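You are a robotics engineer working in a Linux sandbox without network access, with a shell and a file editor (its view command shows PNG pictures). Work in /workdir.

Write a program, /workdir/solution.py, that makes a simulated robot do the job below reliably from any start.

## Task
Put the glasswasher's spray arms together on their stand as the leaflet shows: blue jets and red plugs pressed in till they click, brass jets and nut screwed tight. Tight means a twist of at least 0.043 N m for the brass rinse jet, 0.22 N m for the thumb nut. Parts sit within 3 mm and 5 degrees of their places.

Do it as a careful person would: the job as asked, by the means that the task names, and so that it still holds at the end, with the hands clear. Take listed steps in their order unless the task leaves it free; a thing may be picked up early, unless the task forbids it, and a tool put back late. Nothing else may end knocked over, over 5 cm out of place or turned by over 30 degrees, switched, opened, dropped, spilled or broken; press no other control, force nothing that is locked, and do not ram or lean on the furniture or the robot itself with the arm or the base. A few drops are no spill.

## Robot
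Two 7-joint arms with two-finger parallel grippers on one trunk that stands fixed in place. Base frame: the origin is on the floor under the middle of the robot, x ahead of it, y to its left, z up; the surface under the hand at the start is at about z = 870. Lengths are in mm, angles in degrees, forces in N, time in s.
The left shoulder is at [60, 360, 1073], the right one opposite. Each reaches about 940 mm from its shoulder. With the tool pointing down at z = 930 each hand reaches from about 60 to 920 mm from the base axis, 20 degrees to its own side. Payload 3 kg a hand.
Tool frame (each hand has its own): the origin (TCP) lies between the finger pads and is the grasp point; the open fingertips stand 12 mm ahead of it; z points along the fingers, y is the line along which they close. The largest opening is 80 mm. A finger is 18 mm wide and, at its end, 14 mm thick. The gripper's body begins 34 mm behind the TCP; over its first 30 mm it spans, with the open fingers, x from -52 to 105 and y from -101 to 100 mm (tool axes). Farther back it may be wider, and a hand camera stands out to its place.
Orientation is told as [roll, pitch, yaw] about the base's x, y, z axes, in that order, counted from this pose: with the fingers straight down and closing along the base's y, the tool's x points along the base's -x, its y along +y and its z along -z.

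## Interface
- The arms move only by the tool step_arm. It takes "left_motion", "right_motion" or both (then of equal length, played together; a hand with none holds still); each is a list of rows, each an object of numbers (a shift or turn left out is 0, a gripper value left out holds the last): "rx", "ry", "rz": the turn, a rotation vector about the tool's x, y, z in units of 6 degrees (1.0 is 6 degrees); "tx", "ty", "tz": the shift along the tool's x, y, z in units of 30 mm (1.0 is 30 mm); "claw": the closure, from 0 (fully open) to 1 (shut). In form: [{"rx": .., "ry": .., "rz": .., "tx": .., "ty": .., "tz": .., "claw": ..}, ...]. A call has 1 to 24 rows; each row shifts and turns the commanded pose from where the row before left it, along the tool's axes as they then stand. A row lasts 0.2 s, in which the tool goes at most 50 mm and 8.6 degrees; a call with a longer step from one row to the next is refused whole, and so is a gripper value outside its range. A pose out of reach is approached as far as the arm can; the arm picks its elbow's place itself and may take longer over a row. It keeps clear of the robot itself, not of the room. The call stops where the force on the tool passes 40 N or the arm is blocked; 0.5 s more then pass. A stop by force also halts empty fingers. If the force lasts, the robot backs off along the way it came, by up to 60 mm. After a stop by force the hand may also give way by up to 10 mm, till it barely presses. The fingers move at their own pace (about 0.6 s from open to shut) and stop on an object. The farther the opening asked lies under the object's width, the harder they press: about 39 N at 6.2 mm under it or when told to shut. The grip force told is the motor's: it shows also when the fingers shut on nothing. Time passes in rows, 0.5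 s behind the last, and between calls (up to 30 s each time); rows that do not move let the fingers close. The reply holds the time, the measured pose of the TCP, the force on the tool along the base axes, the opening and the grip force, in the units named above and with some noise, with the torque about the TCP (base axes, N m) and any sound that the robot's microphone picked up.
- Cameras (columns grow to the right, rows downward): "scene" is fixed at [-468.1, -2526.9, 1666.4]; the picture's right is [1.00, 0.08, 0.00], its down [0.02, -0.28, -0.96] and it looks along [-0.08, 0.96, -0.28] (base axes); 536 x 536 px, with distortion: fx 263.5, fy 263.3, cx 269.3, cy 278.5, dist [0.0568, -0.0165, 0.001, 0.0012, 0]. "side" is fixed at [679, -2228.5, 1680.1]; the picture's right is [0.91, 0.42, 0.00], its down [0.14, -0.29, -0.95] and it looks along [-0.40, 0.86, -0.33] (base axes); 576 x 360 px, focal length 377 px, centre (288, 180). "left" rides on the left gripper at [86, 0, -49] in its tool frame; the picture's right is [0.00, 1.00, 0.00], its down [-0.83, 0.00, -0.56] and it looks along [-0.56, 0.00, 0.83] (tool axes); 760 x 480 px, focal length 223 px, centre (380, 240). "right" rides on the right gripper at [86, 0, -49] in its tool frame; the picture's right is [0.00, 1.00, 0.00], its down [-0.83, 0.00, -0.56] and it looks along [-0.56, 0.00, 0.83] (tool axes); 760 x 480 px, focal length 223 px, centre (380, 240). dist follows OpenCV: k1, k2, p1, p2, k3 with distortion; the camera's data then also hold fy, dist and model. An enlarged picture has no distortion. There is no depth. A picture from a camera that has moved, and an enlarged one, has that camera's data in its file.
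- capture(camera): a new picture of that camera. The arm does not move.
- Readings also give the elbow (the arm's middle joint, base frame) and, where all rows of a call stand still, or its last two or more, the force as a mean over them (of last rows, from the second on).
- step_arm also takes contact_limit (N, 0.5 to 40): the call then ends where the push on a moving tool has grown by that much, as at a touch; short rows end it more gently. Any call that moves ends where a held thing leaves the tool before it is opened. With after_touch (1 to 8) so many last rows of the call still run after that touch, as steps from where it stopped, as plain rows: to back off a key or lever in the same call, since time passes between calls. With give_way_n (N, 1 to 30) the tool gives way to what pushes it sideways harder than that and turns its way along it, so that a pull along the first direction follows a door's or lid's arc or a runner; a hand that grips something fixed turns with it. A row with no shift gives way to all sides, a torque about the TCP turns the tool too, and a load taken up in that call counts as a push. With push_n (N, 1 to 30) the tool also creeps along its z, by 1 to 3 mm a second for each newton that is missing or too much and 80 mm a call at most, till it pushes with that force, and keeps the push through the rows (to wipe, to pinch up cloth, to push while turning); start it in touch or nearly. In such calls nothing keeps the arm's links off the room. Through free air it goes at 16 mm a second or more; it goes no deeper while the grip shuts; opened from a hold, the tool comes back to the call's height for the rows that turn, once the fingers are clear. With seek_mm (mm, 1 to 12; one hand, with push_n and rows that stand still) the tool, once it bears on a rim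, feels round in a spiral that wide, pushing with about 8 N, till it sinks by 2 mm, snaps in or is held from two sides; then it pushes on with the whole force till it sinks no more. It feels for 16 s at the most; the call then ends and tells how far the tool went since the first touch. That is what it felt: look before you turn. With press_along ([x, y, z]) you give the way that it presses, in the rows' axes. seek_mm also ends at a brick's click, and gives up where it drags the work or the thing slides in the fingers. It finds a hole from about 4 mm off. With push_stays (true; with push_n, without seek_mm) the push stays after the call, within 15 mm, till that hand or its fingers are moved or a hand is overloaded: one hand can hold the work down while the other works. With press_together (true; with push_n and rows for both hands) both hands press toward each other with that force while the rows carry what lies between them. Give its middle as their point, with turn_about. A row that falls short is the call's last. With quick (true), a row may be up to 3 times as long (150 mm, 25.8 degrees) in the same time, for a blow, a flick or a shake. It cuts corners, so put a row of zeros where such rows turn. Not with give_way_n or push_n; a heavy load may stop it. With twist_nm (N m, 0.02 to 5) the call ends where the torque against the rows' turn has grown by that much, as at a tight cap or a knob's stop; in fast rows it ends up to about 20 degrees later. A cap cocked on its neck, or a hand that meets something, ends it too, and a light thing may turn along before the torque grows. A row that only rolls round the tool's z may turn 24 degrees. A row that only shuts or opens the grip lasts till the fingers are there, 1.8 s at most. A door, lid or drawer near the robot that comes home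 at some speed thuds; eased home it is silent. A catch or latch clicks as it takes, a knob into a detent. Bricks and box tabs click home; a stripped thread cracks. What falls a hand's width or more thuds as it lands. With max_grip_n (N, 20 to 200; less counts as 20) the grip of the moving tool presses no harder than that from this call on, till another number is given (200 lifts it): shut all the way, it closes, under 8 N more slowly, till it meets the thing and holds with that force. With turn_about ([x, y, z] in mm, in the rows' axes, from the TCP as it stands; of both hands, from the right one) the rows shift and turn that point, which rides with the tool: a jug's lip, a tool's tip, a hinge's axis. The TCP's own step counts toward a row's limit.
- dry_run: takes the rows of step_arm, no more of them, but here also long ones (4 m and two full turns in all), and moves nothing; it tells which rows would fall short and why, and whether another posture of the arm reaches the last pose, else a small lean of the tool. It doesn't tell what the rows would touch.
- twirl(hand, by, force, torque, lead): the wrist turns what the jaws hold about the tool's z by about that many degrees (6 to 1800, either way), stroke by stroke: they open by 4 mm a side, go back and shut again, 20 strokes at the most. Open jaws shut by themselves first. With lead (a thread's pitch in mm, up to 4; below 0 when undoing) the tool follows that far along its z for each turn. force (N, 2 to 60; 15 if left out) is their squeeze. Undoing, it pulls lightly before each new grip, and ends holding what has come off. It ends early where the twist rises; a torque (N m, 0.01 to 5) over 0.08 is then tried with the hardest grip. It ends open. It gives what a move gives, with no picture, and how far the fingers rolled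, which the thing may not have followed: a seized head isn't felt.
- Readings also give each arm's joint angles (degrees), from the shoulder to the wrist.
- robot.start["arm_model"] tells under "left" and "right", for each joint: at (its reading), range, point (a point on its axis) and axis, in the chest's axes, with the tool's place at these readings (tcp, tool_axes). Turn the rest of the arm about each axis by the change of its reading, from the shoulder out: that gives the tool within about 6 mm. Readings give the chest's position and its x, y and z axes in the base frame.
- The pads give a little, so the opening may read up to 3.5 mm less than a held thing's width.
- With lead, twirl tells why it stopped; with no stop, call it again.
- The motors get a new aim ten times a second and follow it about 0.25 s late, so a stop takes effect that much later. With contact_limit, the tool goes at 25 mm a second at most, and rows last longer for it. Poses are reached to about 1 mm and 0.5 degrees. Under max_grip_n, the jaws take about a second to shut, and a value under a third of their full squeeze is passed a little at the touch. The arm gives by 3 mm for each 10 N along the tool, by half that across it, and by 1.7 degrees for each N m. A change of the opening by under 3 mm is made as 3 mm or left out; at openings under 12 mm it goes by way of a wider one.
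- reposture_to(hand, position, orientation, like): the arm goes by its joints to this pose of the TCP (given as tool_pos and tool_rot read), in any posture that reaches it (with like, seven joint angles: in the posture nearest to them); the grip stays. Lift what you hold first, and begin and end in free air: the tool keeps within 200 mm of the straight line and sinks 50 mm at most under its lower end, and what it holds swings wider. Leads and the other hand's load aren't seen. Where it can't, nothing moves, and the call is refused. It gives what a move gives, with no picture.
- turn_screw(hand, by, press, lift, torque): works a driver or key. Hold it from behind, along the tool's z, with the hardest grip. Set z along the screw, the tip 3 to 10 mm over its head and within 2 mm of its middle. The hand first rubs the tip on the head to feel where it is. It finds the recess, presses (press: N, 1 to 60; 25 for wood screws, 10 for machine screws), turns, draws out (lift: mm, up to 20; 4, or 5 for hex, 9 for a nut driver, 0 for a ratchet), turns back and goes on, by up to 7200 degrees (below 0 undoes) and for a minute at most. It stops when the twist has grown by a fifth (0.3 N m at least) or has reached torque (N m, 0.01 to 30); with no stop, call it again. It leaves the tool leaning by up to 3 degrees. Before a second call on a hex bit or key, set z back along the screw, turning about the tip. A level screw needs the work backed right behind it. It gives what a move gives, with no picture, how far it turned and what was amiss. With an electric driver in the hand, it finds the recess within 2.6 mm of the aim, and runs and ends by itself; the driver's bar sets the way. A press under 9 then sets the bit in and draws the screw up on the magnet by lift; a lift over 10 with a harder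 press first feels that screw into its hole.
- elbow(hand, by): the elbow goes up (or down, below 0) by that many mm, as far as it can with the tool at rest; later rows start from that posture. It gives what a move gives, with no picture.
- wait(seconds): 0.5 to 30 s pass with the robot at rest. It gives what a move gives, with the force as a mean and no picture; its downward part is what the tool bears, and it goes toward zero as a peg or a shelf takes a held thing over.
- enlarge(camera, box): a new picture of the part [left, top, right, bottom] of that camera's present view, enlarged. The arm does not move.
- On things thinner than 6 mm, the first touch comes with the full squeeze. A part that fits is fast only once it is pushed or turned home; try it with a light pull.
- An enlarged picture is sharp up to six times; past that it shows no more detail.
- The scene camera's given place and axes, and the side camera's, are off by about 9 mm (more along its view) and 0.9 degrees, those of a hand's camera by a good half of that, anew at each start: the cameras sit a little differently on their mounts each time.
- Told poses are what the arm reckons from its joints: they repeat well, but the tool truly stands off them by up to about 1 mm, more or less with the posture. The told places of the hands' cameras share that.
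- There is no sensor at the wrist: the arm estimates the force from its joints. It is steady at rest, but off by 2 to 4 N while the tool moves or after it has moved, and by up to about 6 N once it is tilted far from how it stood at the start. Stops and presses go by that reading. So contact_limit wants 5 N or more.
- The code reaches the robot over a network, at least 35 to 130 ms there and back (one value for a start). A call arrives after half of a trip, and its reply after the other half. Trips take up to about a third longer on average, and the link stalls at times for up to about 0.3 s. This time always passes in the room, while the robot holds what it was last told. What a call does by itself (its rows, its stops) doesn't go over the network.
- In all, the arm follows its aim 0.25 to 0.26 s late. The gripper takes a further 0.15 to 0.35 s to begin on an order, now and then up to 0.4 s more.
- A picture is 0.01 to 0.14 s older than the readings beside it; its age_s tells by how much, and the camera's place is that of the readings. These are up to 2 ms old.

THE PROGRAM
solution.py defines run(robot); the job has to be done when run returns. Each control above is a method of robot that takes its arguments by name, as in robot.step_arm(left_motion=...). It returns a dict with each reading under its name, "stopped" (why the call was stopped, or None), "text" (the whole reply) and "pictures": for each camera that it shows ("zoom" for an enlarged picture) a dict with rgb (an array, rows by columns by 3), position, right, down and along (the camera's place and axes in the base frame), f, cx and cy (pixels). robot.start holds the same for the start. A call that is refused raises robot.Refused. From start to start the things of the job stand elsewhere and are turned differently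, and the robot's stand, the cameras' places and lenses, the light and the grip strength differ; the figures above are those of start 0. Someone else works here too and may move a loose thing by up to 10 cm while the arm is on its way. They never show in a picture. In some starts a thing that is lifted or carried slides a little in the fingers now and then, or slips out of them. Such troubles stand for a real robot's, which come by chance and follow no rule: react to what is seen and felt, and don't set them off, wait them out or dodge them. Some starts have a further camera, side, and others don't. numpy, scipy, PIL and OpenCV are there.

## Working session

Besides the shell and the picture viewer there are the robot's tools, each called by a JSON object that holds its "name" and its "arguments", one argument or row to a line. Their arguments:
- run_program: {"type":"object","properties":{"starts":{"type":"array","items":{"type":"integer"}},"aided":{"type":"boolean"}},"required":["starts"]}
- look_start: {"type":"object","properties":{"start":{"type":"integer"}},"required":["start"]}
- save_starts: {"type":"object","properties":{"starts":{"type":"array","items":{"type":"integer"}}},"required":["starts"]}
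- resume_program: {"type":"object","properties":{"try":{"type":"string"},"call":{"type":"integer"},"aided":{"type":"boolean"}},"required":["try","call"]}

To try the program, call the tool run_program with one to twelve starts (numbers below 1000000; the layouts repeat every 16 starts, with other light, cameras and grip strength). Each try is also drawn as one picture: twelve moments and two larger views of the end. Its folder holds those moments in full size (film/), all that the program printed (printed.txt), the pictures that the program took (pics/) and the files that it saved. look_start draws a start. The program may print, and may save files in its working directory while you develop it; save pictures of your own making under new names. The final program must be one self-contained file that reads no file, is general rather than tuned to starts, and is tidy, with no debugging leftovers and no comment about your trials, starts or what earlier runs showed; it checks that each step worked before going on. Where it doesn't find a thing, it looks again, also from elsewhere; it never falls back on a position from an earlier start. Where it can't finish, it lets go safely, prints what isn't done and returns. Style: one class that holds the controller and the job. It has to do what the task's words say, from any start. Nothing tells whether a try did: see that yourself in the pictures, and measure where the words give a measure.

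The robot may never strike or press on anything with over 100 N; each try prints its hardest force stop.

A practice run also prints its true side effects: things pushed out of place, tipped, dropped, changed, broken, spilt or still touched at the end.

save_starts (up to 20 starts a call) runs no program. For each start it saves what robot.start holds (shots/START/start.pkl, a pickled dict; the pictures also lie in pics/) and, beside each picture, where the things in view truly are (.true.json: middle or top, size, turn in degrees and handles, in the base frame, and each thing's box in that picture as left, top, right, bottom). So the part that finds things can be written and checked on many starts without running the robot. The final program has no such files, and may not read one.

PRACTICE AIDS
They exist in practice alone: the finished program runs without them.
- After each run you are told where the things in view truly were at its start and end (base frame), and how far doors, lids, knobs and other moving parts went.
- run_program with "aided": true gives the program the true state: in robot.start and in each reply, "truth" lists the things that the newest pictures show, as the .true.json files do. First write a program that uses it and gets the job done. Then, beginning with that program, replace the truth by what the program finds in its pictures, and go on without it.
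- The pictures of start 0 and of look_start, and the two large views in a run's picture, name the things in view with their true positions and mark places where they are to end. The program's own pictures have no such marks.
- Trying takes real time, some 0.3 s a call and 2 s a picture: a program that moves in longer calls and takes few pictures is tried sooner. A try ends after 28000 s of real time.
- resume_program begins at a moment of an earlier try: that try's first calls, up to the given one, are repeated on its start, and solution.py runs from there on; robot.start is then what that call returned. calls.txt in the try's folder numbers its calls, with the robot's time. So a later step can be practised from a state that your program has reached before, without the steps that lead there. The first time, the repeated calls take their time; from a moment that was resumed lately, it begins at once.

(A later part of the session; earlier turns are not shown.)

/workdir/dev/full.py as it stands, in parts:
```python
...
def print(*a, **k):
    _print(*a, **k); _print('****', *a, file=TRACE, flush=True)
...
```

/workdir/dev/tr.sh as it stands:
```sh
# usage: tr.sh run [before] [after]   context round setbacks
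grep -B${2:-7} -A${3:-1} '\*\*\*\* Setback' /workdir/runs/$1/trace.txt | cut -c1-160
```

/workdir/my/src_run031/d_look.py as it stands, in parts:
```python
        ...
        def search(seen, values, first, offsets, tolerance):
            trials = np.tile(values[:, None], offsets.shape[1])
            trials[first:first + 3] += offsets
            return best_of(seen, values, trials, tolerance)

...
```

{"name": "run_program", "arguments": {
  "starts": [40,41,42,43,44,45,46,47]
}}

```text
start 40: the program ran to its end; ended at 1732 s after 707 calls; force stops 0; side effects: none; picture: runs/031_start40/film.png
truly, at the start (base frame, mm): thrust ring middle [710.0, -250.0, 891.0], turned -90.0 degrees; wide wash arm middle [840.0, 55.0, 889.0], turned -90.0 degrees; spacer sleeve middle [861.0, -131.0, 889.0], turned 101.0 degrees; narrow rinse arm middle [840.0, -305.0, 887.0], turned -90.0 degrees; spindle washer middle [710.0, -375.0, 888.0], turned -90.0 degrees; push-in jet middle [635.0, 71.0, 885.0], turned 147.0 degrees; push-in jet middle [651.0, 29.0, 885.0], turned 147.0 degrees; push-in jet middle [795.0, -27.0, 885.0], turned 175.0 degrees; push-in jet middle [633.0, 133.0, 885.0], turned -109.0 degrees; push-in jet middle [665.0, 158.0, 885.0], turned -139.0 degrees; push-in jet middle [793.0, -93.0, 885.0], turned 149.0 degrees; flush plug middle [715.0, 175.0, 889.0], turned -90.0 degrees; flush plug middle [770.0, 175.0, 889.0], turned -90.0 degrees; brass rinse jet middle [900.0, -299.0, 877.0], turned -97.0 degrees; brass rinse jet middle [935.0, -312.0, 877.0], turned -127.0 degrees; brass rinse jet middle [628.0, -302.0, 885.0], turned -65.0 degrees
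truly, at the end (base frame, mm): thrust ring middle [705.0, -125.0, 922.0], turned -82.0 degrees; wide wash arm middle [705.0, -125.0, 937.0], turned -90.0 degrees; spacer sleeve middle [705.0, -125.0, 959.0], turned 100.0 degrees; narrow rinse arm middle [705.0, -124.0, 979.0], turned -180.0 degrees; spindle washer middle [705.0, -125.0, 989.0], turned -80.0 degrees; push-in jet middle [705.0, -49.0, 953.0], turned 114.0 degrees; push-in jet middle [705.0, -19.0, 953.0], turned 52.0 degrees; push-in jet middle [705.0, -201.0, 953.0], turned -122.0 degrees; push-in jet middle [705.0, -171.0, 953.0], turned -111.0 degrees; push-in jet middle [705.0, -79.0, 953.0], turned -101.0 degrees; push-in jet middle [705.0, -231.0, 953.0], turned -133.0 degrees; flush plug middle [705.0, 12.0, 951.0], turned -104.0 degrees; flush plug middle [705.0, -262.0, 951.0], turned 8.0 degrees; brass rinse jet middle [767.0, -124.0, 993.0], turned -176.0 degrees; brass rinse jet middle [643.0, -125.0, 993.0], turned 138.0 degrees; brass rinse jet middle [837.0, -124.0, 993.0], turned -166.0 degrees
The spray arms are assembled.
time 1731.7 real 2911 calls 707

start 41: the program ran to its end; ended at 1813 s after 710 calls; force stops 0; side effects: none; picture: runs/031_start41/film.png
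truly, at the start (base frame, mm): thrust ring middle [610.0, -150.0, 891.0], turned -90.0 degrees; wide wash arm middle [740.0, 155.0, 889.0], turned -90.0 degrees; spacer sleeve middle [797.0, -264.0, 885.0], turned 157.0 degrees; narrow rinse arm middle [740.0, -205.0, 887.0], turned -90.0 degrees; spindle washer middle [610.0, -275.0, 888.0], turned -90.0 degrees; push-in jet middle [609.0, 322.0, 885.0], turned -144.0 degrees; push-in jet middle [626.0, 375.0, 877.0], turned 25.0 degrees; push-in jet middle [687.0, 91.0, 886.0], turned 116.0 degrees; push-in jet middle [579.0, 247.0, 885.0], turned 155.0 degrees; push-in jet middle [559.0, 81.0, 885.0], turned 166.0 degrees; push-in jet middle [636.0, 152.0, 885.0], turned 161.0 degrees; flush plug middle [615.0, 275.0, 889.0], turned -90.0 degrees; flush plug middle [670.0, 275.0, 889.0], turned -90.0 degrees; brass rinse jet middle [811.0, -27.0, 877.0], turned -66.0 degrees; brass rinse jet middle [626.0, -224.0, 885.0], turned 77.0 degrees; brass rinse jet middle [565.0, -244.0, 885.0], turned 116.0 degrees
truly, at the end (base frame, mm): thrust ring middle [605.0, -25.0, 922.0], turned -62.0 degrees; wide wash arm middle [605.0, -25.0, 937.0], turned -90.0 degrees; spacer sleeve middle [605.0, -26.0, 959.0], turned -95.0 degrees; narrow rinse arm middle [605.0, -25.0, 979.0], turned 180.0 degrees; spindle washer middle [605.0, -25.0, 989.0], turned -70.0 degrees; push-in jet middle [605.0, 21.0, 953.0], turned 72.0 degrees; push-in jet middle [605.0, -101.0, 953.0], turned -145.0 degrees; push-in jet middle [606.0, 81.0, 953.0], turned 165.0 degrees; push-in jet middle [605.0, 51.0, 953.0], turned 100.0 degrees; push-in jet middle [605.0, -131.0, 953.0], turned -55.0 degrees; push-in jet middle [605.0, -71.0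, 953.0], turned 76.0 degrees; flush plug middle [605.0, -162.0, 951.0], turned -133.0 degrees; flush plug middle [606.0, 112.0, 951.0], turned -105.0 degrees; brass rinse jet middle [667.0, -25.0, 993.0], turned -127.0 degrees; brass rinse jet middle [543.0, -25.0, 993.0], turned 153.0 degrees; brass rinse jet middle [737.0, -25.0, 993.0], turned 24.0 degrees
Setback: the blue jet is not where it was.
Setback: the fingers met something beside the brass jet.
Setback: the right hand did not get through: stopped in row 19 (right hand): the held thing left the tool; the commanded pose is now the measured one.
The spray arms are assembled.
time 1813.2 real 2940 calls 710

start 42: the program ran to its end; ended at 1846 s after 731 calls; force stops 0; side effects: none; picture: runs/031_start42/film.png
truly, at the start (base frame, mm): thrust ring middle [710.0, -200.0, 891.0], turned -90.0 degrees; wide wash arm middle [842.0, 148.0, 889.0], turned 84.0 degrees; spacer sleeve middle [710.0, -265.0, 889.0], turned -90.0 degrees; narrow rinse arm middle [840.0, -255.0, 887.0], turned -90.0 degrees; spindle washer middle [710.0, -325.0, 888.0], turned -90.0 degrees; push-in jet middle [641.0, 115.0, 885.0], turned 120.0 degrees; push-in jet middle [664.0, 149.0, 886.0], turned -100.0 degrees; push-in jet middle [692.0, 19.0, 885.0], turned 107.0 degrees; push-in jet middle [627.0, 188.0, 886.0], turned -165.0 degrees; push-in jet middle [649.0, 63.0, 886.0], turned -88.0 degrees; push-in jet middle [808.0, 49.0, 885.0], turned 131.0 degrees; flush plug middle [715.0, 225.0, 889.0], turned -90.0 degrees; flush plug middle [770.0, 225.0, 889.0], turned -90.0 degrees; brass rinse jet middle [793.0, -190.0, 885.0], turned 135.0 degrees; brass rinse jet middle [876.0, -291.0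, 886.0], turned 179.0 degrees; brass rinse jet middle [570.0, -276.0, 878.0], turned -129.0 degrees
truly, at the end (base frame, mm): thrust ring middle [705.0, -75.0, 922.0], turned -83.0 degrees; wide wash arm middle [705.0, -75.0, 937.0], turned 90.0 degrees; spacer sleeve middle [706.0, -75.0, 959.0], turned -105.0 degrees; narrow rinse arm middle [705.0, -75.0, 979.0], turned -180.0 degrees; spindle washer middle [705.0, -76.0, 989.0], turned -96.0 degrees; push-in jet middle [705.0, -29.0, 953.0], turned 133.0 degrees; push-in jet middle [705.0, -151.0, 953.0], turned -85.0 degrees; push-in jet middle [705.0, -121.0, 953.0], turned -111.0 degrees; push-in jet middle [705.0, 1.0, 953.0], turned 63.0 degrees; push-in jet middle [705.0, 31.0, 953.0], turned 78.0 degrees; push-in jet middle [705.0, -181.0, 953.0], turned 6.0 degrees; flush plug middle [705.0, -212.0, 951.0], turned 121.0 degrees; flush plug middle [706.0, 62.0, 951.0], turned -102.0 degrees; brass rinse jet middle [643.0, -75.0, 993.0], turned -162.0 degrees; brass rinse jet middle [837.0, -75.0, 993.0], turned 173.0 degrees; brass rinse jet middle [573.0, -75.0, 993.0], turned 59.0 degrees
Setback: the right hand did not get through: stopped in row 22 (right hand): the held thing left the tool; the commanded pose is now the measured one.
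Setback: the brass jet is not where it was.
Setback: the washer did not go in.
The spray arms are assembled.
time 1845.9 real 3166 calls 731

start 43: the program ran to its end; ended at 1858 s after 721 calls; force stops 0; side effects: none; picture: runs/031_start43/film.png
truly, at the start (base frame, mm): thrust ring middle [660.0, -200.0, 891.0], turned -90.0 degrees; wide wash arm middle [790.0, 105.0, 889.0], turned -90.0 degrees; spacer sleeve middle [634.0, -255.0, 889.0], turned -160.0 degrees; narrow rinse arm middle [790.0, -255.0, 887.0], turned -90.0 degrees; spindle washer middle [660.0, -325.0, 888.0], turned -90.0 degrees; push-in jet middle [595.0, 41.0, 885.0], turned 147.0 degrees; push-in jet middle [744.0, 150.0, 885.0], turned 128.0 degrees; push-in jet middle [702.0, 50.0, 885.0], turned 104.0 degrees; push-in jet middle [637.0, 34.0, 885.0], turned -18.0 degrees; push-in jet middle [590.0, 106.0, 885.0], turned -179.0 degrees; push-in jet middle [720.0, 90.0, 891.0], turned -90.0 degrees; flush plug middle [665.0, 225.0, 889.0], turned -90.0 degrees; flush plug middle [720.0, 225.0, 889.0], turned -90.0 degrees; brass rinse jet middle [749.0, -240.0, 885.0], turned 90.0 degrees; brass rinse jet middle [719.0, -171.0, 885.0], turned 100.0 degrees; brass rinse jet middle [625.0, -319.0, 885.0], turned 104.0 degrees
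truly, at the end (base frame, mm): thrust ring middle [655.0, -75.0, 922.0], turned -79.0 degrees; wide wash arm middle [655.0, -75.0, 937.0], turned -90.0 degrees; spacer sleeve middle [655.0, -75.0, 959.0], turned -153.0 degrees; narrow rinse arm middle [655.0, -75.0, 979.0], turned 1.0 degrees; spindle washer middle [656.0, -75.0, 989.0], turned -80.0 degrees; push-in jet middle [655.0, 31.0, 953.0], turned 73.0 degrees; push-in jet middle [656.0, -181.0, 953.0], turned -104.0 degrees; push-in jet middle [656.0, -151.0, 953.0], turned 72.0 degrees; push-in jet middle [655.0, -121.0, 953.0], turned -179.0 degrees; push-in jet middle [655.0, 1.0, 953.0], turned 169.0 degrees; push-in jet middle [655.0, -29.0, 953.0], turned -126.0 degrees; flush plug middle [656.0, -212.0, 951.0], turned -63.0 degrees; flush plug middle [655.0, 62.0, 951.0], turned -104.0 degrees; brass rinse jet middle [523.0, -76.0, 993.0], turned 111.0 degrees; brass rinse jet middle [717.0, -74.0, 993.0], turned -55.0 degrees; brass rinse jet middle [787.0, -73.0, 993.0], turned -12.0 degrees
Setback: the right hand did not get through: stopped in row 20 (right hand): the held thing left the tool; the commanded pose is now the measured one.
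The spray arms are assembled.
time 1857.8 real 3009 calls 721

start 44: the program ran to its end; ended at 1806 s after 727 calls; force stops 0; side effects: none; picture: runs/031_start44/film.png
truly, at the start (base frame, mm): thrust ring middle [610.0, -100.0, 891.0], turned -90.0 degrees; wide wash arm middle [756.0, 184.0, 889.0], turned -93.0 degrees; spacer sleeve middle [800.0, -174.0, 881.0], turned 28.0 degrees; narrow rinse arm middle [740.0, -155.0, 887.0], turned -90.0 degrees; spindle washer middle [610.0, -225.0, 888.0], turned -90.0 degrees; push-in jet middle [557.0, 267.0, 886.0], turned 97.0 degrees; push-in jet middle [541.0, 317.0, 885.0], turned -124.0 degrees; push-in jet middle [640.0, 153.0, 885.0], turned 115.0 degrees; push-in jet middle [576.0, 193.0, 885.0], turned 101.0 degrees; push-in jet middle [582.0, 161.0, 885.0], turned 115.0 degrees; push-in jet middle [679.0, 164.0, 886.0], turned 125.0 degrees; flush plug middle [615.0, 325.0, 889.0], turned -90.0 degrees; flush plug middle [670.0, 325.0, 889.0], turned -90.0 degrees; brass rinse jet middle [781.0, -9.0, 885.0], turned -95.0 degrees; brass rinse jet middle [685.0, -93.0, 885.0], turned 159.0 degrees; brass rinse jet middle [520.0, -249.0, 886.0], turned -173.0 degrees
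truly, at the end (base frame, mm): thrust ring middle [605.0, 25.0, 922.0], turned -72.0 degrees; wide wash arm middle [605.0, 25.0, 937.0], turned -89.0 degrees; spacer sleeve middle [605.0, 25.0, 959.0], turned 89.0 degrees; narrow rinse arm middle [605.0, 24.0, 979.0], turned 0.0 degrees; spindle washer middle [606.0, 25.0, 989.0], turned -69.0 degrees; push-in jet middle [606.0, -21.0, 953.0], turned -48.0 degrees; push-in jet middle [604.0, 131.0, 953.0], turned 124.0 degrees; push-in jet middle [606.0, -51.0, 953.0], turned -92.0 degrees; push-in jet middle [606.0, -81.0, 953.0], turned -111.0 degrees; push-in jet middle [605.0, 71.0, 953.0], turned 51.0 degrees; push-in jet middle [604.0, 101.0, 953.0], turned -15.0 degrees; flush plug middle [607.0, -112.0, 951.0], turned -130.0 degrees; flush plug middle [603.0, 162.0, 951.0], turned -108.0 degrees; brass rinse jet middle [543.0, 24.0, 993.0], turned -148.0 degrees; brass rinse jet middle [473.0, 24.0, 993.0], turned -170.0 degrees; brass rinse jet middle [667.0, 24.0, 993.0], turned -74.0 degrees
The spray arms are assembled.
time 1805.9 real 3001 calls 727

start 45: the program ran to its end; ended at 1942 s after 825 calls; force stops 0; side effects: none; picture: runs/031_start45/film.png
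truly, at the start (base frame, mm): thrust ring middle [610.0, -100.0, 891.0], turned -90.0 degrees; wide wash arm middle [740.0, 205.0, 889.0], turned -90.0 degrees; spacer sleeve middle [610.0, -165.0, 889.0], turned -90.0 degrees; narrow rinse arm middle [740.0, -155.0, 887.0], turned -90.0 degrees; spindle washer middle [610.0, -225.0, 888.0], turned -90.0 degrees; push-in jet middle [553.0, 289.0, 885.0], turned 147.0 degrees; push-in jet middle [632.0, 397.0, 877.0], turned 125.0 degrees; push-in jet middle [644.0, 175.0, 885.0], turned 24.0 degrees; push-in jet middle [545.0, 188.0, 885.0], turned 174.0 degrees; push-in jet middle [571.0, 227.0, 885.0], turned -165.0 degrees; push-in jet middle [684.0, 147.0, 885.0], turned -179.0 degrees; flush plug middle [615.0, 325.0, 889.0], turned -90.0 degrees; flush plug middle [670.0, 325.0, 889.0], turned -90.0 degrees; brass rinse jet middle [828.0, -170.0, 877.0], turned -55.0 degrees; brass rinse jet middle [683.0, -97.0, 885.0], turned -120.0 degrees; brass rinse jet middle [670.0, -220.0, 891.0], turned -90.0 degrees
truly, at the end (base frame, mm): thrust ring middle [606.0, 26.0, 922.0], turned -80.0 degrees; wide wash arm middle [606.0, 26.0, 937.0], turned -90.0 degrees; spacer sleeve middle [606.0, 24.0, 959.0], turned -76.0 degrees; narrow rinse arm middle [606.0, 24.0, 979.0], turned 1.0 degrees; spindle washer middle [606.0, 25.0, 989.0], turned -70.0 degrees; push-in jet middle [606.0, 102.0, 953.0], turned 159.0 degrees; push-in jet middle [606.0, -80.0, 953.0], turned -76.0 degrees; push-in jet middle [606.0, -20.0, 953.0], turned -1.0 degrees; push-in jet middle [606.0, 72.0, 953.0], turned 140.0 degrees; push-in jet middle [606.0, -50.0, 953.0], turned 15.0 degrees; push-in jet middle [606.0, 132.0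, 953.0], turned 143.0 degrees; flush plug middle [606.0, -111.0, 951.0], turned -90.0 degrees; flush plug middle [605.0, 163.0, 951.0], turned -103.0 degrees; brass rinse jet middle [738.0, 26.0, 993.0], turned -51.0 degrees; brass rinse jet middle [544.0, 24.0, 993.0], turned -80.0 degrees; brass rinse jet middle [668.0, 25.0, 993.0], turned 18.0 degrees
Setback: the wide arm is not where it was.
Setback: the left hand was stopped: stopped in row 3 (left hand): the held thing left the tool; the commanded pose is now the measured one.
Setback: the left hand did not get through: stopped in row 6 (left hand): the held thing left the tool; the commanded pose is now the measured one.
Setback: the red plug is not home.
Setback: the right hand did not get through: stopped in row 7 (right hand): the held thing left the tool; the commanded pose is now the measured one.
The spray arms are assembled.
time 1942.5 real 3270 calls 825

start 46: the program ran to its end; ended at 1808 s after 725 calls; force stops 0; side effects: none; picture: runs/031_start46/film.png
truly, at the start (base frame, mm): thrust ring middle [610.0, -250.0, 891.0], turned -90.0 degrees; wide wash arm middle [740.0, 55.0, 889.0], turned -90.0 degrees; spacer sleeve middle [698.0, -330.0, 889.0], turned 174.0 degrees; narrow rinse arm middle [740.0, -305.0, 887.0], turned -90.0 degrees; spindle washer middle [610.0, -375.0, 888.0], turned -90.0 degrees; push-in jet middle [590.0, -16.0, 885.0], turned -88.0 degrees; push-in jet middle [519.0, 81.0, 885.0], turned -148.0 degrees; push-in jet middle [672.0, -1.0, 885.0], turned -111.0 degrees; push-in jet middle [670.0, 120.0, 891.0], turned -90.0 degrees; push-in jet middle [499.0, 131.0, 877.0], turned 163.0 degrees; push-in jet middle [670.0, 40.0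, 891.0], turned -90.0 degrees; flush plug middle [615.0, 175.0, 889.0], turned -90.0 degrees; flush plug middle [670.0, 175.0, 889.0], turned -90.0 degrees; brass rinse jet middle [646.0, -272.0, 885.0], turned -114.0 degrees; brass rinse jet middle [796.0, -345.0, 877.0], turned 72.0 degrees; brass rinse jet middle [697.0, -393.0, 885.0], turned -130.0 degrees
truly, at the end (base frame, mm): thrust ring middle [605.0, -125.0, 922.0], turned -66.0 degrees; wide wash arm middle [605.0, -125.0, 937.0], turned -90.0 degrees; spacer sleeve middle [605.0, -125.0, 959.0], turned -162.0 degrees; narrow rinse arm middle [605.0, -126.0, 979.0], turned -180.0 degrees; spindle washer middle [605.0, -125.0, 989.0], turned -79.0 degrees; push-in jet middle [605.0, -171.0, 953.0], turned -81.0 degrees; push-in jet middle [606.0, -19.0, 953.0], turned 89.0 degrees; push-in jet middle [604.0, -201.0, 953.0], turned 160.0 degrees; push-in jet middle [605.0, -79.0, 953.0], turned -101.0 degrees; push-in jet middle [604.0, -231.0, 953.0], turned 105.0 degrees; push-in jet middle [606.0, -49.0, 953.0], turned -36.0 degrees; flush plug middle [606.0, 12.0, 951.0], turned -114.0 degrees; flush plug middle [604.0, -262.0, 951.0], turned -77.0 degrees; brass rinse jet middle [737.0, -125.0, 993.0], turned -81.0 degrees; brass rinse jet middle [473.0, -126.0, 993.0], turned -168.0 degrees; brass rinse jet middle [667.0, -126.0, 993.0], turned 6.0 degrees
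Setback: the blue jet is not where it was.
Setback: the brass jet does not sit well between the fingers.
The spray arms are assembled.
time 1808.3 real 2976 calls 725

start 47: the program ran to its end; ended at 1839 s after 751 calls; force stops 0; side effects: none; picture: runs/031_start47/film.png
truly, at the start (base frame, mm): thrust ring middle [710.0, -250.0, 891.0], turned -90.0 degrees; wide wash arm middle [840.0, 55.0, 889.0], turned -90.0 degrees; spacer sleeve middle [744.0, -332.0, 889.0], turned -173.0 degrees; narrow rinse arm middle [840.0, -305.0, 887.0], turned -90.0 degrees; spindle washer middle [710.0, -375.0, 888.0], turned -90.0 degrees; push-in jet middle [677.0, -24.0, 885.0], turned -77.0 degrees; push-in jet middle [722.0, 250.0, 877.0], turned -82.0 degrees; push-in jet middle [687.0, 49.0, 885.0], turned 129.0 degrees; push-in jet middle [794.0, 58.0, 885.0], turned -119.0 degrees; push-in jet middle [642.0, 38.0, 885.0], turned 124.0 degrees; push-in jet middle [766.0, -29.0, 885.0], turned 171.0 degrees; flush plug middle [715.0, 175.0, 889.0], turned -90.0 degrees; flush plug middle [770.0, 175.0, 889.0], turned -90.0 degrees; brass rinse jet middle [846.0, -124.0, 885.0], turned 6.0 degrees; brass rinse jet middle [907.0, -354.0, 877.0], turned -133.0 degrees; brass rinse jet middle [636.0, -267.0, 885.0], turned -143.0 degrees
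truly, at the end (base frame, mm): thrust ring middle [705.0, -125.0, 922.0], turned -83.0 degrees; wide wash arm middle [705.0, -125.0, 937.0], turned -90.0 degrees; spacer sleeve middle [705.0, -126.0, 959.0], turned -159.0 degrees; narrow rinse arm middle [705.0, -125.0, 979.0], turned 180.0 degrees; spindle washer middle [705.0, -126.0, 989.0], turned -90.0 degrees; push-in jet middle [705.0, -201.0, 953.0], turned 176.0 degrees; push-in jet middle [705.0, -49.0, 953.0], turned 81.0 degrees; push-in jet middle [705.0, -231.0, 953.0], turned -133.0 degrees; push-in jet middle [705.0, -19.0, 953.0], turned 158.0 degrees; push-in jet middle [705.0, -79.0, 953.0], turned 132.0 degrees; push-in jet middle [705.0, -171.0, 953.0], turned -86.0 degrees; flush plug middle [706.0, 12.0, 951.0], turned -96.0 degrees; flush plug middle [705.0, -262.0, 951.0], turned 119.0 degrees; brass rinse jet middle [767.0, -125.0, 993.0], turned -128.0 degrees; brass rinse jet middle [643.0, -125.0, 993.0], turned 151.0 degrees; brass rinse jet middle [573.0, -125.0, 993.0], turned 128.0 degrees
Setback: the right hand did not get through: stopped in row 5 (right hand): the held thing left the tool; the commanded pose is now the measured one.
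The spray arms are assembled.
time 1839.3 real 2917 calls 751
```

```bash
cd /workdir; for n in 41 42 43; do echo "=== $n"; sh dev/tr.sh 031_start$n 7 9 | cut -c1-190; done
```

```text
=== 41
[197 406s]   lower 0.0 [-0.2, -0.3] [0.7, 0.6, -0.3] 
[203 412s]   seat [2.5, 106.1, 71.9] t0.2 h88.5 s0.70
[203 412s]   gap 1.18 t0.4 s0.78
[207 420s]   press left True
[211 423s]   seat [2.8, 105.7, 72.0] t0.2 h88.4 s0.69
[211 423s]   gap 0.02 t0.2 s0.73
[211 423s] PICK blue jet [-161.4, 3.5, -0.5] t90 h45 s0.75 right [-155.9, 9.0, 7.7, 40.0, 44.6] o25 c14
**** Setback: the blue jet is not where it was.
[220 442s]   inspect [0. 0. 0.] ['88.2/0.4'] s0.62
[234 491s] SURVEY [605.7 -25.  878.2] missing []
[234 491s] PICK blue jet [-133.1, 92.9, -0.4] t90 h166 s0.52 right [-140.6, 94.8, 7.3, 50.0, 165.6] o25 c13
[241 534s]   seen blue jet [-133.2, 93.3, -0.3] t90 h165 s0.77
[243 541s]   lower 0.8 [0.0, 0.7] [0.4, 0.0, 0.1] 
[245 543s]   got [-140.8, 95.2, 33.3, 49.9, 165.4] w15.0 True
[245 543s] IN -45.5 [1.7, -54.2, 85.6, -40.0, 110.0] lack1.4
[248 548s]   seat [-2.0, -46.1, 71.1] t0.3 h87.8 s0.70
[250 549s]   held [1.8, -0.0, 15.3] p-40.0 y0.0 -> [2.3, -0.0, 14.7] p-39.3 y0.0 s0.61
--
[566 1302s]   twirl 2.0 2 the twist at the wrist rose to the torque asked for 
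[566 1302s]   screw right True
[570 1306s]   seat [-2.9, -132.0, 111.9] t0.6 h89.0 s0.60
[570 1306s]   gap -0.40 t0.6 s0.88
[570 1306s] PICK brass jet [204.8, -1.8, -0.4] t90 h-156 s0.78 right [197.5, -5.1, 7.9, -20.0, 24.2] o19 c21
[574 1312s]   seen brass jet [204.9, -2.6, -0.4] t90 h-156 s0.90
[576 1318s]   lower 5.7 [1.5, 0.9] [-0.1, 0.1, -2.2] 
**** Setback: the fingers met something beside the brass jet.
[581 1325s]   inspect [0. 0. 0.] ['90.4/1.0', '89.4/0.4'] s0.61
[581 1325s] PICK brass jet [204.9, -2.6, -0.4] t90 h-156 s0.90 right [202.8, -1.9, 6.8, -15.0, -5.7] o29 c27
[585 1332s]   seen brass jet [205.0, -2.7, -0.5] t90 h-156 s0.88
[587 1338s]   lower -0.0 [-0.2, -0.5] [-0.4, 1.2, -0.1] 
[589 1341s]   got [203.1, -2.4, 32.1, -15.1, -6.3] w17.5 False
[589 1341s] DOWN
[592 1341s]   held [-5.0, 0.1, 8.7] p74.9 y-1.3 -> [0.9, 1.2, 5.9] p60.3 y-7.5 s0.33
[594 1346s]   !! step_arm None stopped in row 19 (right hand): the held thing left the tool; the commanded pose is now the measured one
**** Setback: the right hand did not get through: stopped in row 19 (right hand): the held thing left the tool; the commanded pose is now the measured one.
[597 1351s]   inspect [0. 0. 0.] ['90.5/1.1', '89.3/0.2'] s0.64
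[611 1392s] SURVEY [605.7 -25.  878.2] missing []
[611 1392s] PICK brass jet [-127.8, 170.2, -0.4] t90 h-92 s0.58 left [-128.1, 163.7, 7.3, 50.0, -92.5] o25 c8
[615 1416s]   seen brass jet [-128.1, 170.9, -0.4] t90 h-93 s0.85
[619 1424s]   lower -0.4 [-0.5, 0.1] [1.7, 1.8, -0.5] 
[621 1426s]   got [-129.1, 164.4, 31.4, 50.0, -92.2] w15.0 True
[621 1426s] IN 62 [-2.8, 69.1, 125.2, -40.0, -70.0] lack0.0
[624 1430s]   seat [-0.7, 61.9, 111.4] t0.1 h89.7 s0.66
[626 1432s]   held [1.7, 0.0, 13.4] p-40.0 y-0.0 -> [1.5, -0.1, 13.4] p-39.9 y0.4 s0.61
=== 42
[548 1244s] PICK brass jet [85.8, -114.6, 7.6] t90 h-135 s0.64 right [86.5, -113.9, 15.5, 0.0, 134.6] o29 c17
[555 1257s]   seen brass jet [87.8, -115.2, 7.6] t90 h-135 s0.76
[557 1263s]   lower -0.3 [0.5, -0.3] [2.1, 0.6, 1.9] 
[559 1266s]   got [88.8, -115.2, 40.5, -0.1, 134.5] w19.4 False
[559 1266s] DOWN
[560 1266s]   held [-0.7, -4.0, 7.6] p97.8 y57.3 -> [-0.3, -4.2, 7.2] p171.8 y57.3 s0.61
[562 1271s]   !! step_arm thud stopped in row 22 (right hand): the held thing left the tool; the commanded pose is now the measured one
**** Setback: the right hand did not get through: stopped in row 22 (right hand): the held thing left the tool; the commanded pose is now the measured one.
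[565 1274s]   inspect [0. 0. 0.] ['87.4/1.0', '89.4/0.1'] s0.63
[571 1277s] SURVEY [705.3 -75.1 878.1] missing []
[571 1277s] PICK brass jet [-101.0, 27.7, -0.4] t90 h101 s0.66 right [-103.8, 26.6, 9.3, 15.0, 1.5] o30 c19
**** Setback: the brass jet is not where it was.
[578 1318s]   inspect [0. 0. 0.] ['87.4/0.8', '89.5/0.2'] s0.61
[600 1377s] SURVEY [705.3 -75.1 878.1] missing []
[600 1377s] PICK brass jet [-187.6, 75.5, -0.4] t90 h106 s0.72 right [-189.4, 81.8, 7.3, 50.0, 106.0] o25 c8
[604 1396s]   seen brass jet [-187.6, 76.5, -0.3] t90 h104 s0.83
[606 1402s]   lower -0.4 [0.0, 0.5] [2.6, -1.3, 1.6] 
[608 1405s]   got [-189.2, 82.5, 32.1, 49.5, 103.7] w14.8 True
[608 1405s] IN -62 [-2.9, -69.3, 125.9, -40.3, 70.0] lack0.0
[611 1409s]   seat [-0.5, -62.2, 111.4] t0.4 h89.3 s0.54
[613 1410s]   held [2.2, -0.0, 13.9] p-40.3 y0.0 -> [2.2, -0.1, 14.3] p-40.0 y0.3 s0.55
--
[636 1531s]   seen washer [4.6, -249.9, 10.8] t0 h-165 s0.83
[638 1536s]   lower -0.2 [-0.1, 0.3] [0.3, -1.1, 3.4] 
[640 1538s]   got [4.4, -249.5, 44.2, -5.0, 19.9] w27.4 True
[640 1538s] IN 0 [0.2, 0.2, 121.9, -4.6, 40.0] lack4.1
[643 1542s]   seat [0.1, 0.2, 109.4] t0.0 h0.0 s0.54
[644 1542s]   held [1.0, -0.0, 9.4] p-4.6 y0.0 -> [1.0, -0.0, 10.7] p-4.7 y-0.3 s0.48
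[646 1546s]   lower 16.0 [0.2, -0.1] [-0.1, -0.9, 1.0] STOP
**** Setback: the washer did not go in.
[647 1547s] IN 0 [0.1, 0.1, 121.9, -4.7, 10.0] lack2.8
[650 1550s]   seat [-0.0, 0.1, 109.5] t0.1 h-0.0 s0.50
[651 1550s]   held [1.0, -0.0, 10.7] p-4.7 y-0.3 -> [0.6, -0.1, 10.9] p-4.4 y-0.2 s0.71
[653 1553s]   lower 0.2 [-0.5, -0.2] [1.3, -0.8, 2.9] 
[656 1556s]   seat [-0.1, 0.1, 109.5] t0.0 h-0.0 s0.40
[656 1556s]   gap -0.13 t0.6 s0.51
[656 1556s] PICK thumb nut [-84.6, -338.8, 12.2] t0 h-128 s0.50 right [-84.6, -338.8, 15.5, 0.0, 11.8] o44 c0
[660 1562s]   seen thumb nut [-85.1, -339.2, 12.1] t0 h49 s0.54
[662 1568s]   lower -0.6 [0.4, 0.1] [2.1, -2.7, 2.3] 
=== 43
[72 185s] PICK blue jet [46.2, 123.6, 7.5] t90 h-122 s0.48 right [46.9, 124.7, 15.5, 0.0, 58.4] o25 c15
[78 217s]   seen blue jet [40.7, 127.2, 7.6] t90 h-122 s0.77
[80 224s]   lower 0.4 [-0.1, -0.2] [0.4, 1.6, -0.6] 
[82 227s]   got [38.1, 122.5, 41.4, 0.4, 58.2] w14.9 True
[82 227s] DOWN
[83 227s]   held [-9.9, -0.0, 8.2] p90.3 y0.0 -> [-10.0, 0.0, 8.1] p90.4 y-0.1 s0.68
[85 232s]   !! step_arm None stopped in row 20 (right hand): the held thing left the tool; the commanded pose is now the measured one
**** Setback: the right hand did not get through: stopped in row 20 (right hand): the held thing left the tool; the commanded pose is now the measured one.
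[89 239s]   inspect [0. 0. 0.] [] s0.69
[111 321s] SURVEY [656.  -75.3 877.9] missing []
[111 321s] in the way []
[111 321s] PICK wide arm [134.7, 180.4, 11.2] t0 h90 s0.56 left [134.7, 180.4, 16.2, -5.0, -69.8] o56 c4
[117 363s]   seen wide arm [134.3, 180.4, 11.5] t0 h90 s0.66
[119 368s]   lower 0.4 [0.1, -0.3] [-2.0, -1.7, 0.8] 
[121 371s]   got [133.9, 180.5, 41.1, -5.0, -69.9] w46.4 True
[121 371s] IN 0 [0.1, -0.3, 96.5, -5.0, -70.1] lack33.2
[124 374s]   seat [-0.4, -0.2, 48.0] t0.1 h0.0 s0.63
```

```bash
cd /workdir; for n in 45 46 47; do echo "=== $n"; sh dev/tr.sh 031_start$n 7 9 | cut -c1-190; done
```

```text
=== 45
[49 112s]   seat [0.8, -0.1, 40.0] t0.1 h0.0 s0.65
[50 112s]   held [-2.7, 0.0, 5.8] p-0.4 y-0.0 -> [-3.3, -0.1, 6.2] p-0.3 y-0.5 s0.51
[52 117s]   lower 1.2 [-0.5, -0.0] [-0.1, -0.3, 0.8] 
[55 119s]   seat [0.6, -0.1, 40.2] t0.1 h0.0 s0.62
[55 119s]   gap -0.09 t0.6 s0.79
[55 119s] in the way []
[55 119s] PICK wide arm [135.2, 179.7, 11.2] t0 h90 s0.62 left [135.2, 179.7, 20.1, -10.0, -70.0] o56 c3
**** Setback: the wide arm is not where it was.
[64 148s]   inspect [0. 0. 0.] [] s0.68
[70 151s] SURVEY [604.8  24.9 877.6] missing []
[70 151s] in the way []
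[70 151s] PICK wide arm [145.4, 125.5, 11.2] t0 h90 s0.65 left [145.4, 125.5, 24.3, 30.0, -109.9] o56 c5
[74 192s]   seen wide arm [145.7, 125.2, 11.6] t0 h90 s0.69
[76 196s]   lower 0.4 [-0.0, 0.5] [1.5, -1.4, 1.6] 
[78 199s]   !! step_arm None stopped in row 3 (left hand): the held thing left the tool; the commanded pose is now the measured one
**** Setback: the left hand was stopped: stopped in row 3 (left hand): the held thing left the tool; the commanded pose is now the measured one.
[81 204s]   inspect [0. 0. 0.] [] s0.70
[87 206s] SURVEY [604.8  24.9 877.6] missing []
[87 206s] in the way []
[87 206s] PICK wide arm [145.9, 124.6, 11.2] t0 h89 s0.67 left [145.9, 124.6, 26.1, -25.0, -61.1] o56 c6
[91 250s]   seen wide arm [146.1, 125.1, 11.3] t0 h89 s0.62
[93 255s]   lower -0.2 [0.1, 0.7] [0.5, -1.0, 2.3] 
[95 258s]   got [145.7, 125.5, 50.6, -24.8, -61.2] w46.8 True
[95 258s] IN 0 [-0.5, 0.9, 96.4, -24.8, -60.2] lack23.3
[98 262s]   seat [-0.0, -0.1, 48.0] t0.0 h0.0 s0.69
--
[236 482s] PICK blue jet [-35.8, 207.9, 7.6] t90 h24 s0.85 left [-37.0, 207.4, 15.5, 0.0, -65.7] o30 c16
[240 491s]   seen blue jet [-36.0, 208.5, 7.7] t90 h24 s0.78
[242 497s]   lower -0.1 [0.3, -0.4] [1.1, -2.6, 1.4] 
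[244 500s]   got [-36.9, 207.7, 41.0, 0.1, -65.9] w19.8 False
[244 500s] DOWN
[245 500s]   held [0.5, -3.7, 7.7] p89.0 y57.3 -> [0.5, -3.8, 7.6] p-89.8 y57.3 s0.64
[247 502s]   !! step_arm None stopped in row 6 (left hand): the held thing left the tool; the commanded pose is now the measured one
**** Setback: the left hand did not get through: stopped in row 6 (left hand): the held thing left the tool; the commanded pose is now the measured one.
[250 504s]   inspect [0. 0. 0.] ['90.2/0.5'] s0.61
[256 507s] SURVEY [604.8  24.9 877.6] missing []
[256 507s] PICK blue jet [37.1, 155.7, 7.7] t90 h-174 s0.86 left [41.4, 156.1, 15.8, 15.0, 5.8] o25 c16
[260 534s]   seen blue jet [36.7, 155.6, 7.7] t90 h-174 s0.67
[262 540s]   lower 0.2 [0.8, 0.1] [1.4, -1.4, 1.2] 
[264 542s]   got [42.8, 156.3, 40.6, 14.9, 5.9] w14.7 True
[264 542s] DOWN
[265 542s]   held [-0.6, 0.0, 8.4] p104.9 y-0.0 -> [-0.6, 0.1, 8.0] p105.0 y-0.2 s0.74
[269 550s]   lower 0.3 [0.1, -0.6] [2.6, -1.9, 1.2] 
--
[455 824s]   held [0.3, -0.0, 13.6] p-0.1 y0.0 -> [0.2, 0.0, 13.8] p-0.1 y0.1 s0.74
[457 828s]   lower -0.2 [0.1, -0.3] [2.9, -1.4, 2.9] 
[463 833s]   seat [-0.0, -137.0, 71.4] t0.1 h89.9 s0.78
[463 833s]   gap 1.30 t0.4 s0.82
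[476 857s]   press left False
[480 859s]   seat [1.0, -135.9, 71.3] t0.2 h90.1 s0.77
[480 859s]   gap 1.81 t0.7 s0.79
**** Setback: the red plug is not home.
[483 863s]   inspect [0. 0. 0.] ['90.1/0.6'] s0.67
[487 868s]   seat [0.8, -136.0, 71.5] t0.3 h90.0 s0.77
[487 868s]   gap 1.41 t0.8 s0.85
[492 876s]   press left True
[496 879s]   seat [1.0, -135.9, 71.3] t0.2 h90.2 s0.76
[496 879s]   gap 0.10 t0.9 s0.82
[496 879s] PICK green sleeve [5.4, -189.9, 11.2] t0 h-144 s0.70 right [5.4, -189.9, 16.8, -10.0, 47.0] o37 c2
[502 891s]   seen green sleeve [5.6, -189.9, 11.1] t0 h-32 s1.02
[504 896s]   lower -0.4 [-0.7, 0.9] [0.4, -0.8, 1.2] 
--
[563 1063s] PICK brass jet [-64.4, -279.4, 7.7] t90 h28 s0.68 right [-65.3, -279.9, 15.5, 0.0, 28.2] o25 c14
[567 1073s]   seen brass jet [-68.1, -273.4, 7.6] t90 h27 s0.85
[569 1080s]   lower 0.1 [0.0, -0.1] [-0.9, 0.3, 3.2] 
[571 1083s]   got [-69.0, -273.9, 40.5, -0.3, 26.7] w14.7 True
[571 1083s] DOWN
[572 1083s]   held [4.0, -0.0, 7.9] p-90.1 y0.0 -> [3.8, -0.2, 7.7] p-90.0 y1.2 s0.75
[574 1085s]   !! step_arm None stopped in row 7 (right hand): the held thing left the tool; the commanded pose is now the measured one
**** Setback: the right hand did not get through: stopped in row 7 (right hand): the held thing left the tool; the commanded pose is now the measured one.
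[579 1094s]   inspect [0. 0. 0.] ['90.1/0.8', '88.9/0.5'] s0.68
[604 1154s] SURVEY [604.8  24.9 877.6] missing []
[604 1154s] PICK brass jet [-154.4, -156.3, -0.3] t90 h9 s0.79 right [-155.4, -156.5, 7.5, 0.0, 9.3] o25 c15
[608 1174s]   seen brass jet [-154.3, -156.2, -0.4] t90 h11 s0.82
[610 1181s]   lower 0.4 [0.2, 0.0] [-0.2, -0.3, 2.8] 
[612 1184s]   got [-155.2, -156.3, 33.1, 0.1, 10.6] w14.7 True
[612 1184s] DOWN
[613 1184s]   held [4.2, -0.0, 8.4] p-89.9 y0.0 -> [4.2, -0.1, 8.7] p-89.7 y0.1 s0.75
[617 1190s]   lower 0.5 [-0.0, -0.1] [0.9, 0.0, 1.2] 
=== 46
[149 323s]   lower 0.6 [0.3, -0.2] [0.9, 0.2, -0.9] 
[155 328s]   seat [-0.0, 75.5, 71.7] t0.4 h89.7 s0.66
[155 328s]   gap 1.03 t0.4 s0.78
[159 334s]   press left True
[163 337s]   seat [-0.2, 75.6, 71.7] t0.3 h89.7 s0.65
[163 337s]   gap -0.03 t0.3 s0.69
[163 337s] PICK blue jet [-86.3, 204.8, 7.5] t90 h-55 s0.62 left [-87.0, 205.8, 15.5, 0.0, -55.0] o25 c13
**** Setback: the blue jet is not where it was.
[172 354s]   inspect [0. 0. 0.] ['89.6/0.3'] s0.63
[196 445s] SURVEY [ 605.9 -124.3  878.2] missing []
[196 445s] PICK blue jet [-173.8, 230.5, -0.5] t90 h-117 s0.79 left [-177.3, 223.6, 7.3, 50.0, -117.4] o25 c13
[200 483s]   seen blue jet [-173.9, 231.1, -0.5] t90 h-117 s0.83
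[202 489s]   lower 0.2 [-0.2, -0.1] [1.2, -1.8, -0.4] 
[204 491s]   got [-177.7, 224.8, 32.4, 49.7, -117.7] w15.2 True
[204 491s] IN 105.5 [-0.9, 112.4, 87.9, -40.3, -80.0] lack3.0
[207 495s]   seat [0.5, 105.7, 71.6] t0.3 h89.7 s0.67
[209 497s]   held [2.2, -0.0, 14.9] p-40.3 y0.0 -> [2.8, -0.0, 14.5] p-40.1 y0.3 s0.60
--
[612 1368s]   seen brass jet [-162.0, 137.1, -0.3] t90 h-26 s0.82
[615 1373s]   seen brass jet [-162.0, 137.0, -0.4] t90 h-25 s0.81
[617 1379s]   lower 0.8 [0.0, 0.1] [-0.1, 1.0, -3.7] 
[619 1381s]   got [-156.2, 134.5, 33.8, 35.1, -24.9] w14.9 True
[619 1381s] IN 62 [-0.1, 70.8, 125.6, -54.9, -90.0] lack0.6
[622 1385s]   seat [-0.9, 61.8, 111.4] t0.3 h89.8 s0.69
[626 1387s]   held [4.2, 0.0, 13.8] p-54.9 y-0.0 -> [4.2, 0.0, 13.8] p-54.9 y-0.0 s0.00
**** Setback: the brass jet does not sit well between the fingers.
[631 1396s]   inspect [0. 0. 0.] ['90.4/0.6', '89.8/0.1'] s0.65
[631 1396s] IN 62 [4.0, 69.7, 125.9, -54.9, -120.0] lack0.5
[636 1405s]   seat [-1.1, 61.8, 111.6] t0.4 h89.8 s0.59
[638 1406s]   held [4.2, 0.0, 13.8] p-54.9 y-0.0 -> [4.4, 0.0, 13.8] p-54.9 y0.0 s0.60
[639 1406s]   glance h89.71 t0.1 s0.62
[641 1409s]   lower 0.7 [-0.1, -0.0] [1.7, -2.7, -0.1] 
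[642 1409s]   glance h89.91 t0.2 s0.58
[648 1417s]   seat [-1.0, 62.2, 110.8] t0.1 h89.9 s0.64
[648 1417s]   gap 4.03 t0.6 s0.74
=== 47
[502 982s] PICK brass jet [-69.4, -142.3, 7.5] t90 h-142 s0.56 right [-68.6, -141.6, 15.5, 0.0, 37.6] o25 c14
[506 992s]   seen brass jet [-65.6, -147.2, 7.6] t90 h-143 s0.98
[508 998s]   lower 0.6 [-0.1, 0.6] [-0.2, 0.1, 0.9] 
[510 1001s]   got [-66.4, -148.0, 40.9, -0.4, 37.0] w14.9 True
[510 1001s] DOWN
[511 1001s]   held [-6.6, 0.0, 8.3] p89.6 y-0.0 -> [-6.7, 0.0, 7.9] p89.7 y-0.1 s0.80
[513 1003s]   !! step_arm None stopped in row 5 (right hand): the held thing left the tool; the commanded pose is now the measured one
**** Setback: the right hand did not get through: stopped in row 5 (right hand): the held thing left the tool; the commanded pose is now the measured one.
[516 1006s]   inspect [0. 0. 0.] ['91.6/0.4', '90.9/0.2'] s0.67
[522 1009s] SURVEY [ 705.  -125.2  878.1] missing []
[522 1009s] PICK brass jet [76.6, -393.2, -0.3] t90 h27 s0.67 right [75.7, -393.6, 7.5, 0.0, 27.0] o25 c14
[526 1045s]   seen brass jet [76.7, -393.1, -0.4] t90 h28 s0.86
[528 1052s]   lower 0.3 [0.5, 0.2] [-0.3, 0.4, 1.6] 
[530 1054s]   got [76.2, -393.6, 33.2, -0.3, 27.9] w14.9 True
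[530 1054s] DOWN
[531 1054s]   held [4.5, 0.0, 8.2] p-90.0 y-0.0 -> [4.8, 0.0, 8.2] p-89.9 y-0.1 s0.75
[535 1063s]   lower 0.3 [0.0, 0.4] [-0.9, 0.6, 1.8] STOP
```

```bash
cd /workdir; cat > dev/u38.py <<'E'
import glob,re,collections
tot=collections.Counter(); dr=collections.Counter()
for d in sorted(glob.glob('runs/02[1239]_*')+glob.glob('runs/031_*')):
    try: L=open(d+'/trace.txt').read().split('\n')
    except: continue
    kind=sq=mv=held=None; n=0
    for l in L:
        m=re.search(r'PICK (\w+ \w+|washer) .*? t(\d+)',l)
        if m: kind=m[1]; t=m[2]; mv='lift'; n+=1; sq=None; held=''
        m=re.search(r'got .* w(\S+) (True|False)',l)
        if m: sq=m[2]
        if re.search(r'\] DOWN',l): mv='DOWN'; tot[mv,sq]+=1
        if re.search(r'\] IN ',l): mv='IN'; tot[mv,sq]+=1
        if ' held [' in l: held=l.split('->')[1]
        if '!!' in l and 'left the tool' in l:
            dr[mv,sq]+=1; print(d[5:],'pick',n,kind,'t'+t,mv,sq,re.search(r'row \d+',l)[0],held)
print(tot); print(dr)
E
python dev/u38.py
```

```text
021_start5 pick 31 brass jet t47 DOWN False row 4  [-8.1, 0.1, 14.6] p60.5 y0.5 s0.82
021_start5 pick 37 thumb nut t0 IN True row 11 
029_start34 pick 3 wide arm t0 IN True row 7 
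029_start35 pick 16 red plug t0 lift None row 3 
029_start35 pick 27 thumb nut t19 DOWN False row 17  [-13.3, 0.9, 18.1] p47.5 y-0.9 s0.46
031_start41 pick 24 brass jet t90 DOWN False row 19  [0.9, 1.2, 5.9] p60.3 y-7.5 s0.33
031_start42 pick 21 brass jet t90 DOWN False row 22  [-0.3, -4.2, 7.2] p171.8 y57.3 s0.61
031_start43 pick 3 blue jet t90 DOWN True row 20  [-10.0, 0.0, 8.1] p90.4 y-0.1 s0.68
031_start45 pick 3 wide arm t0 lift None row 3 
031_start45 pick 11 blue jet t90 DOWN False row 6  [0.5, -3.8, 7.6] p-89.8 y57.3 s0.64
031_start45 pick 23 brass jet t90 DOWN True row 7  [3.8, -0.2, 7.7] p-90.0 y1.2 s0.75
031_start47 pick 21 brass jet t90 DOWN True row 5  [-6.7, 0.0, 7.9] p89.7 y-0.1 s0.80
Counter({('IN', 'True'): 550, ('DOWN', 'True'): 151, ('DOWN', 'False'): 106})
Counter({('DOWN', 'False'): 5, ('DOWN', 'True'): 3, ('IN', 'True'): 2, ('lift', None): 2})
```

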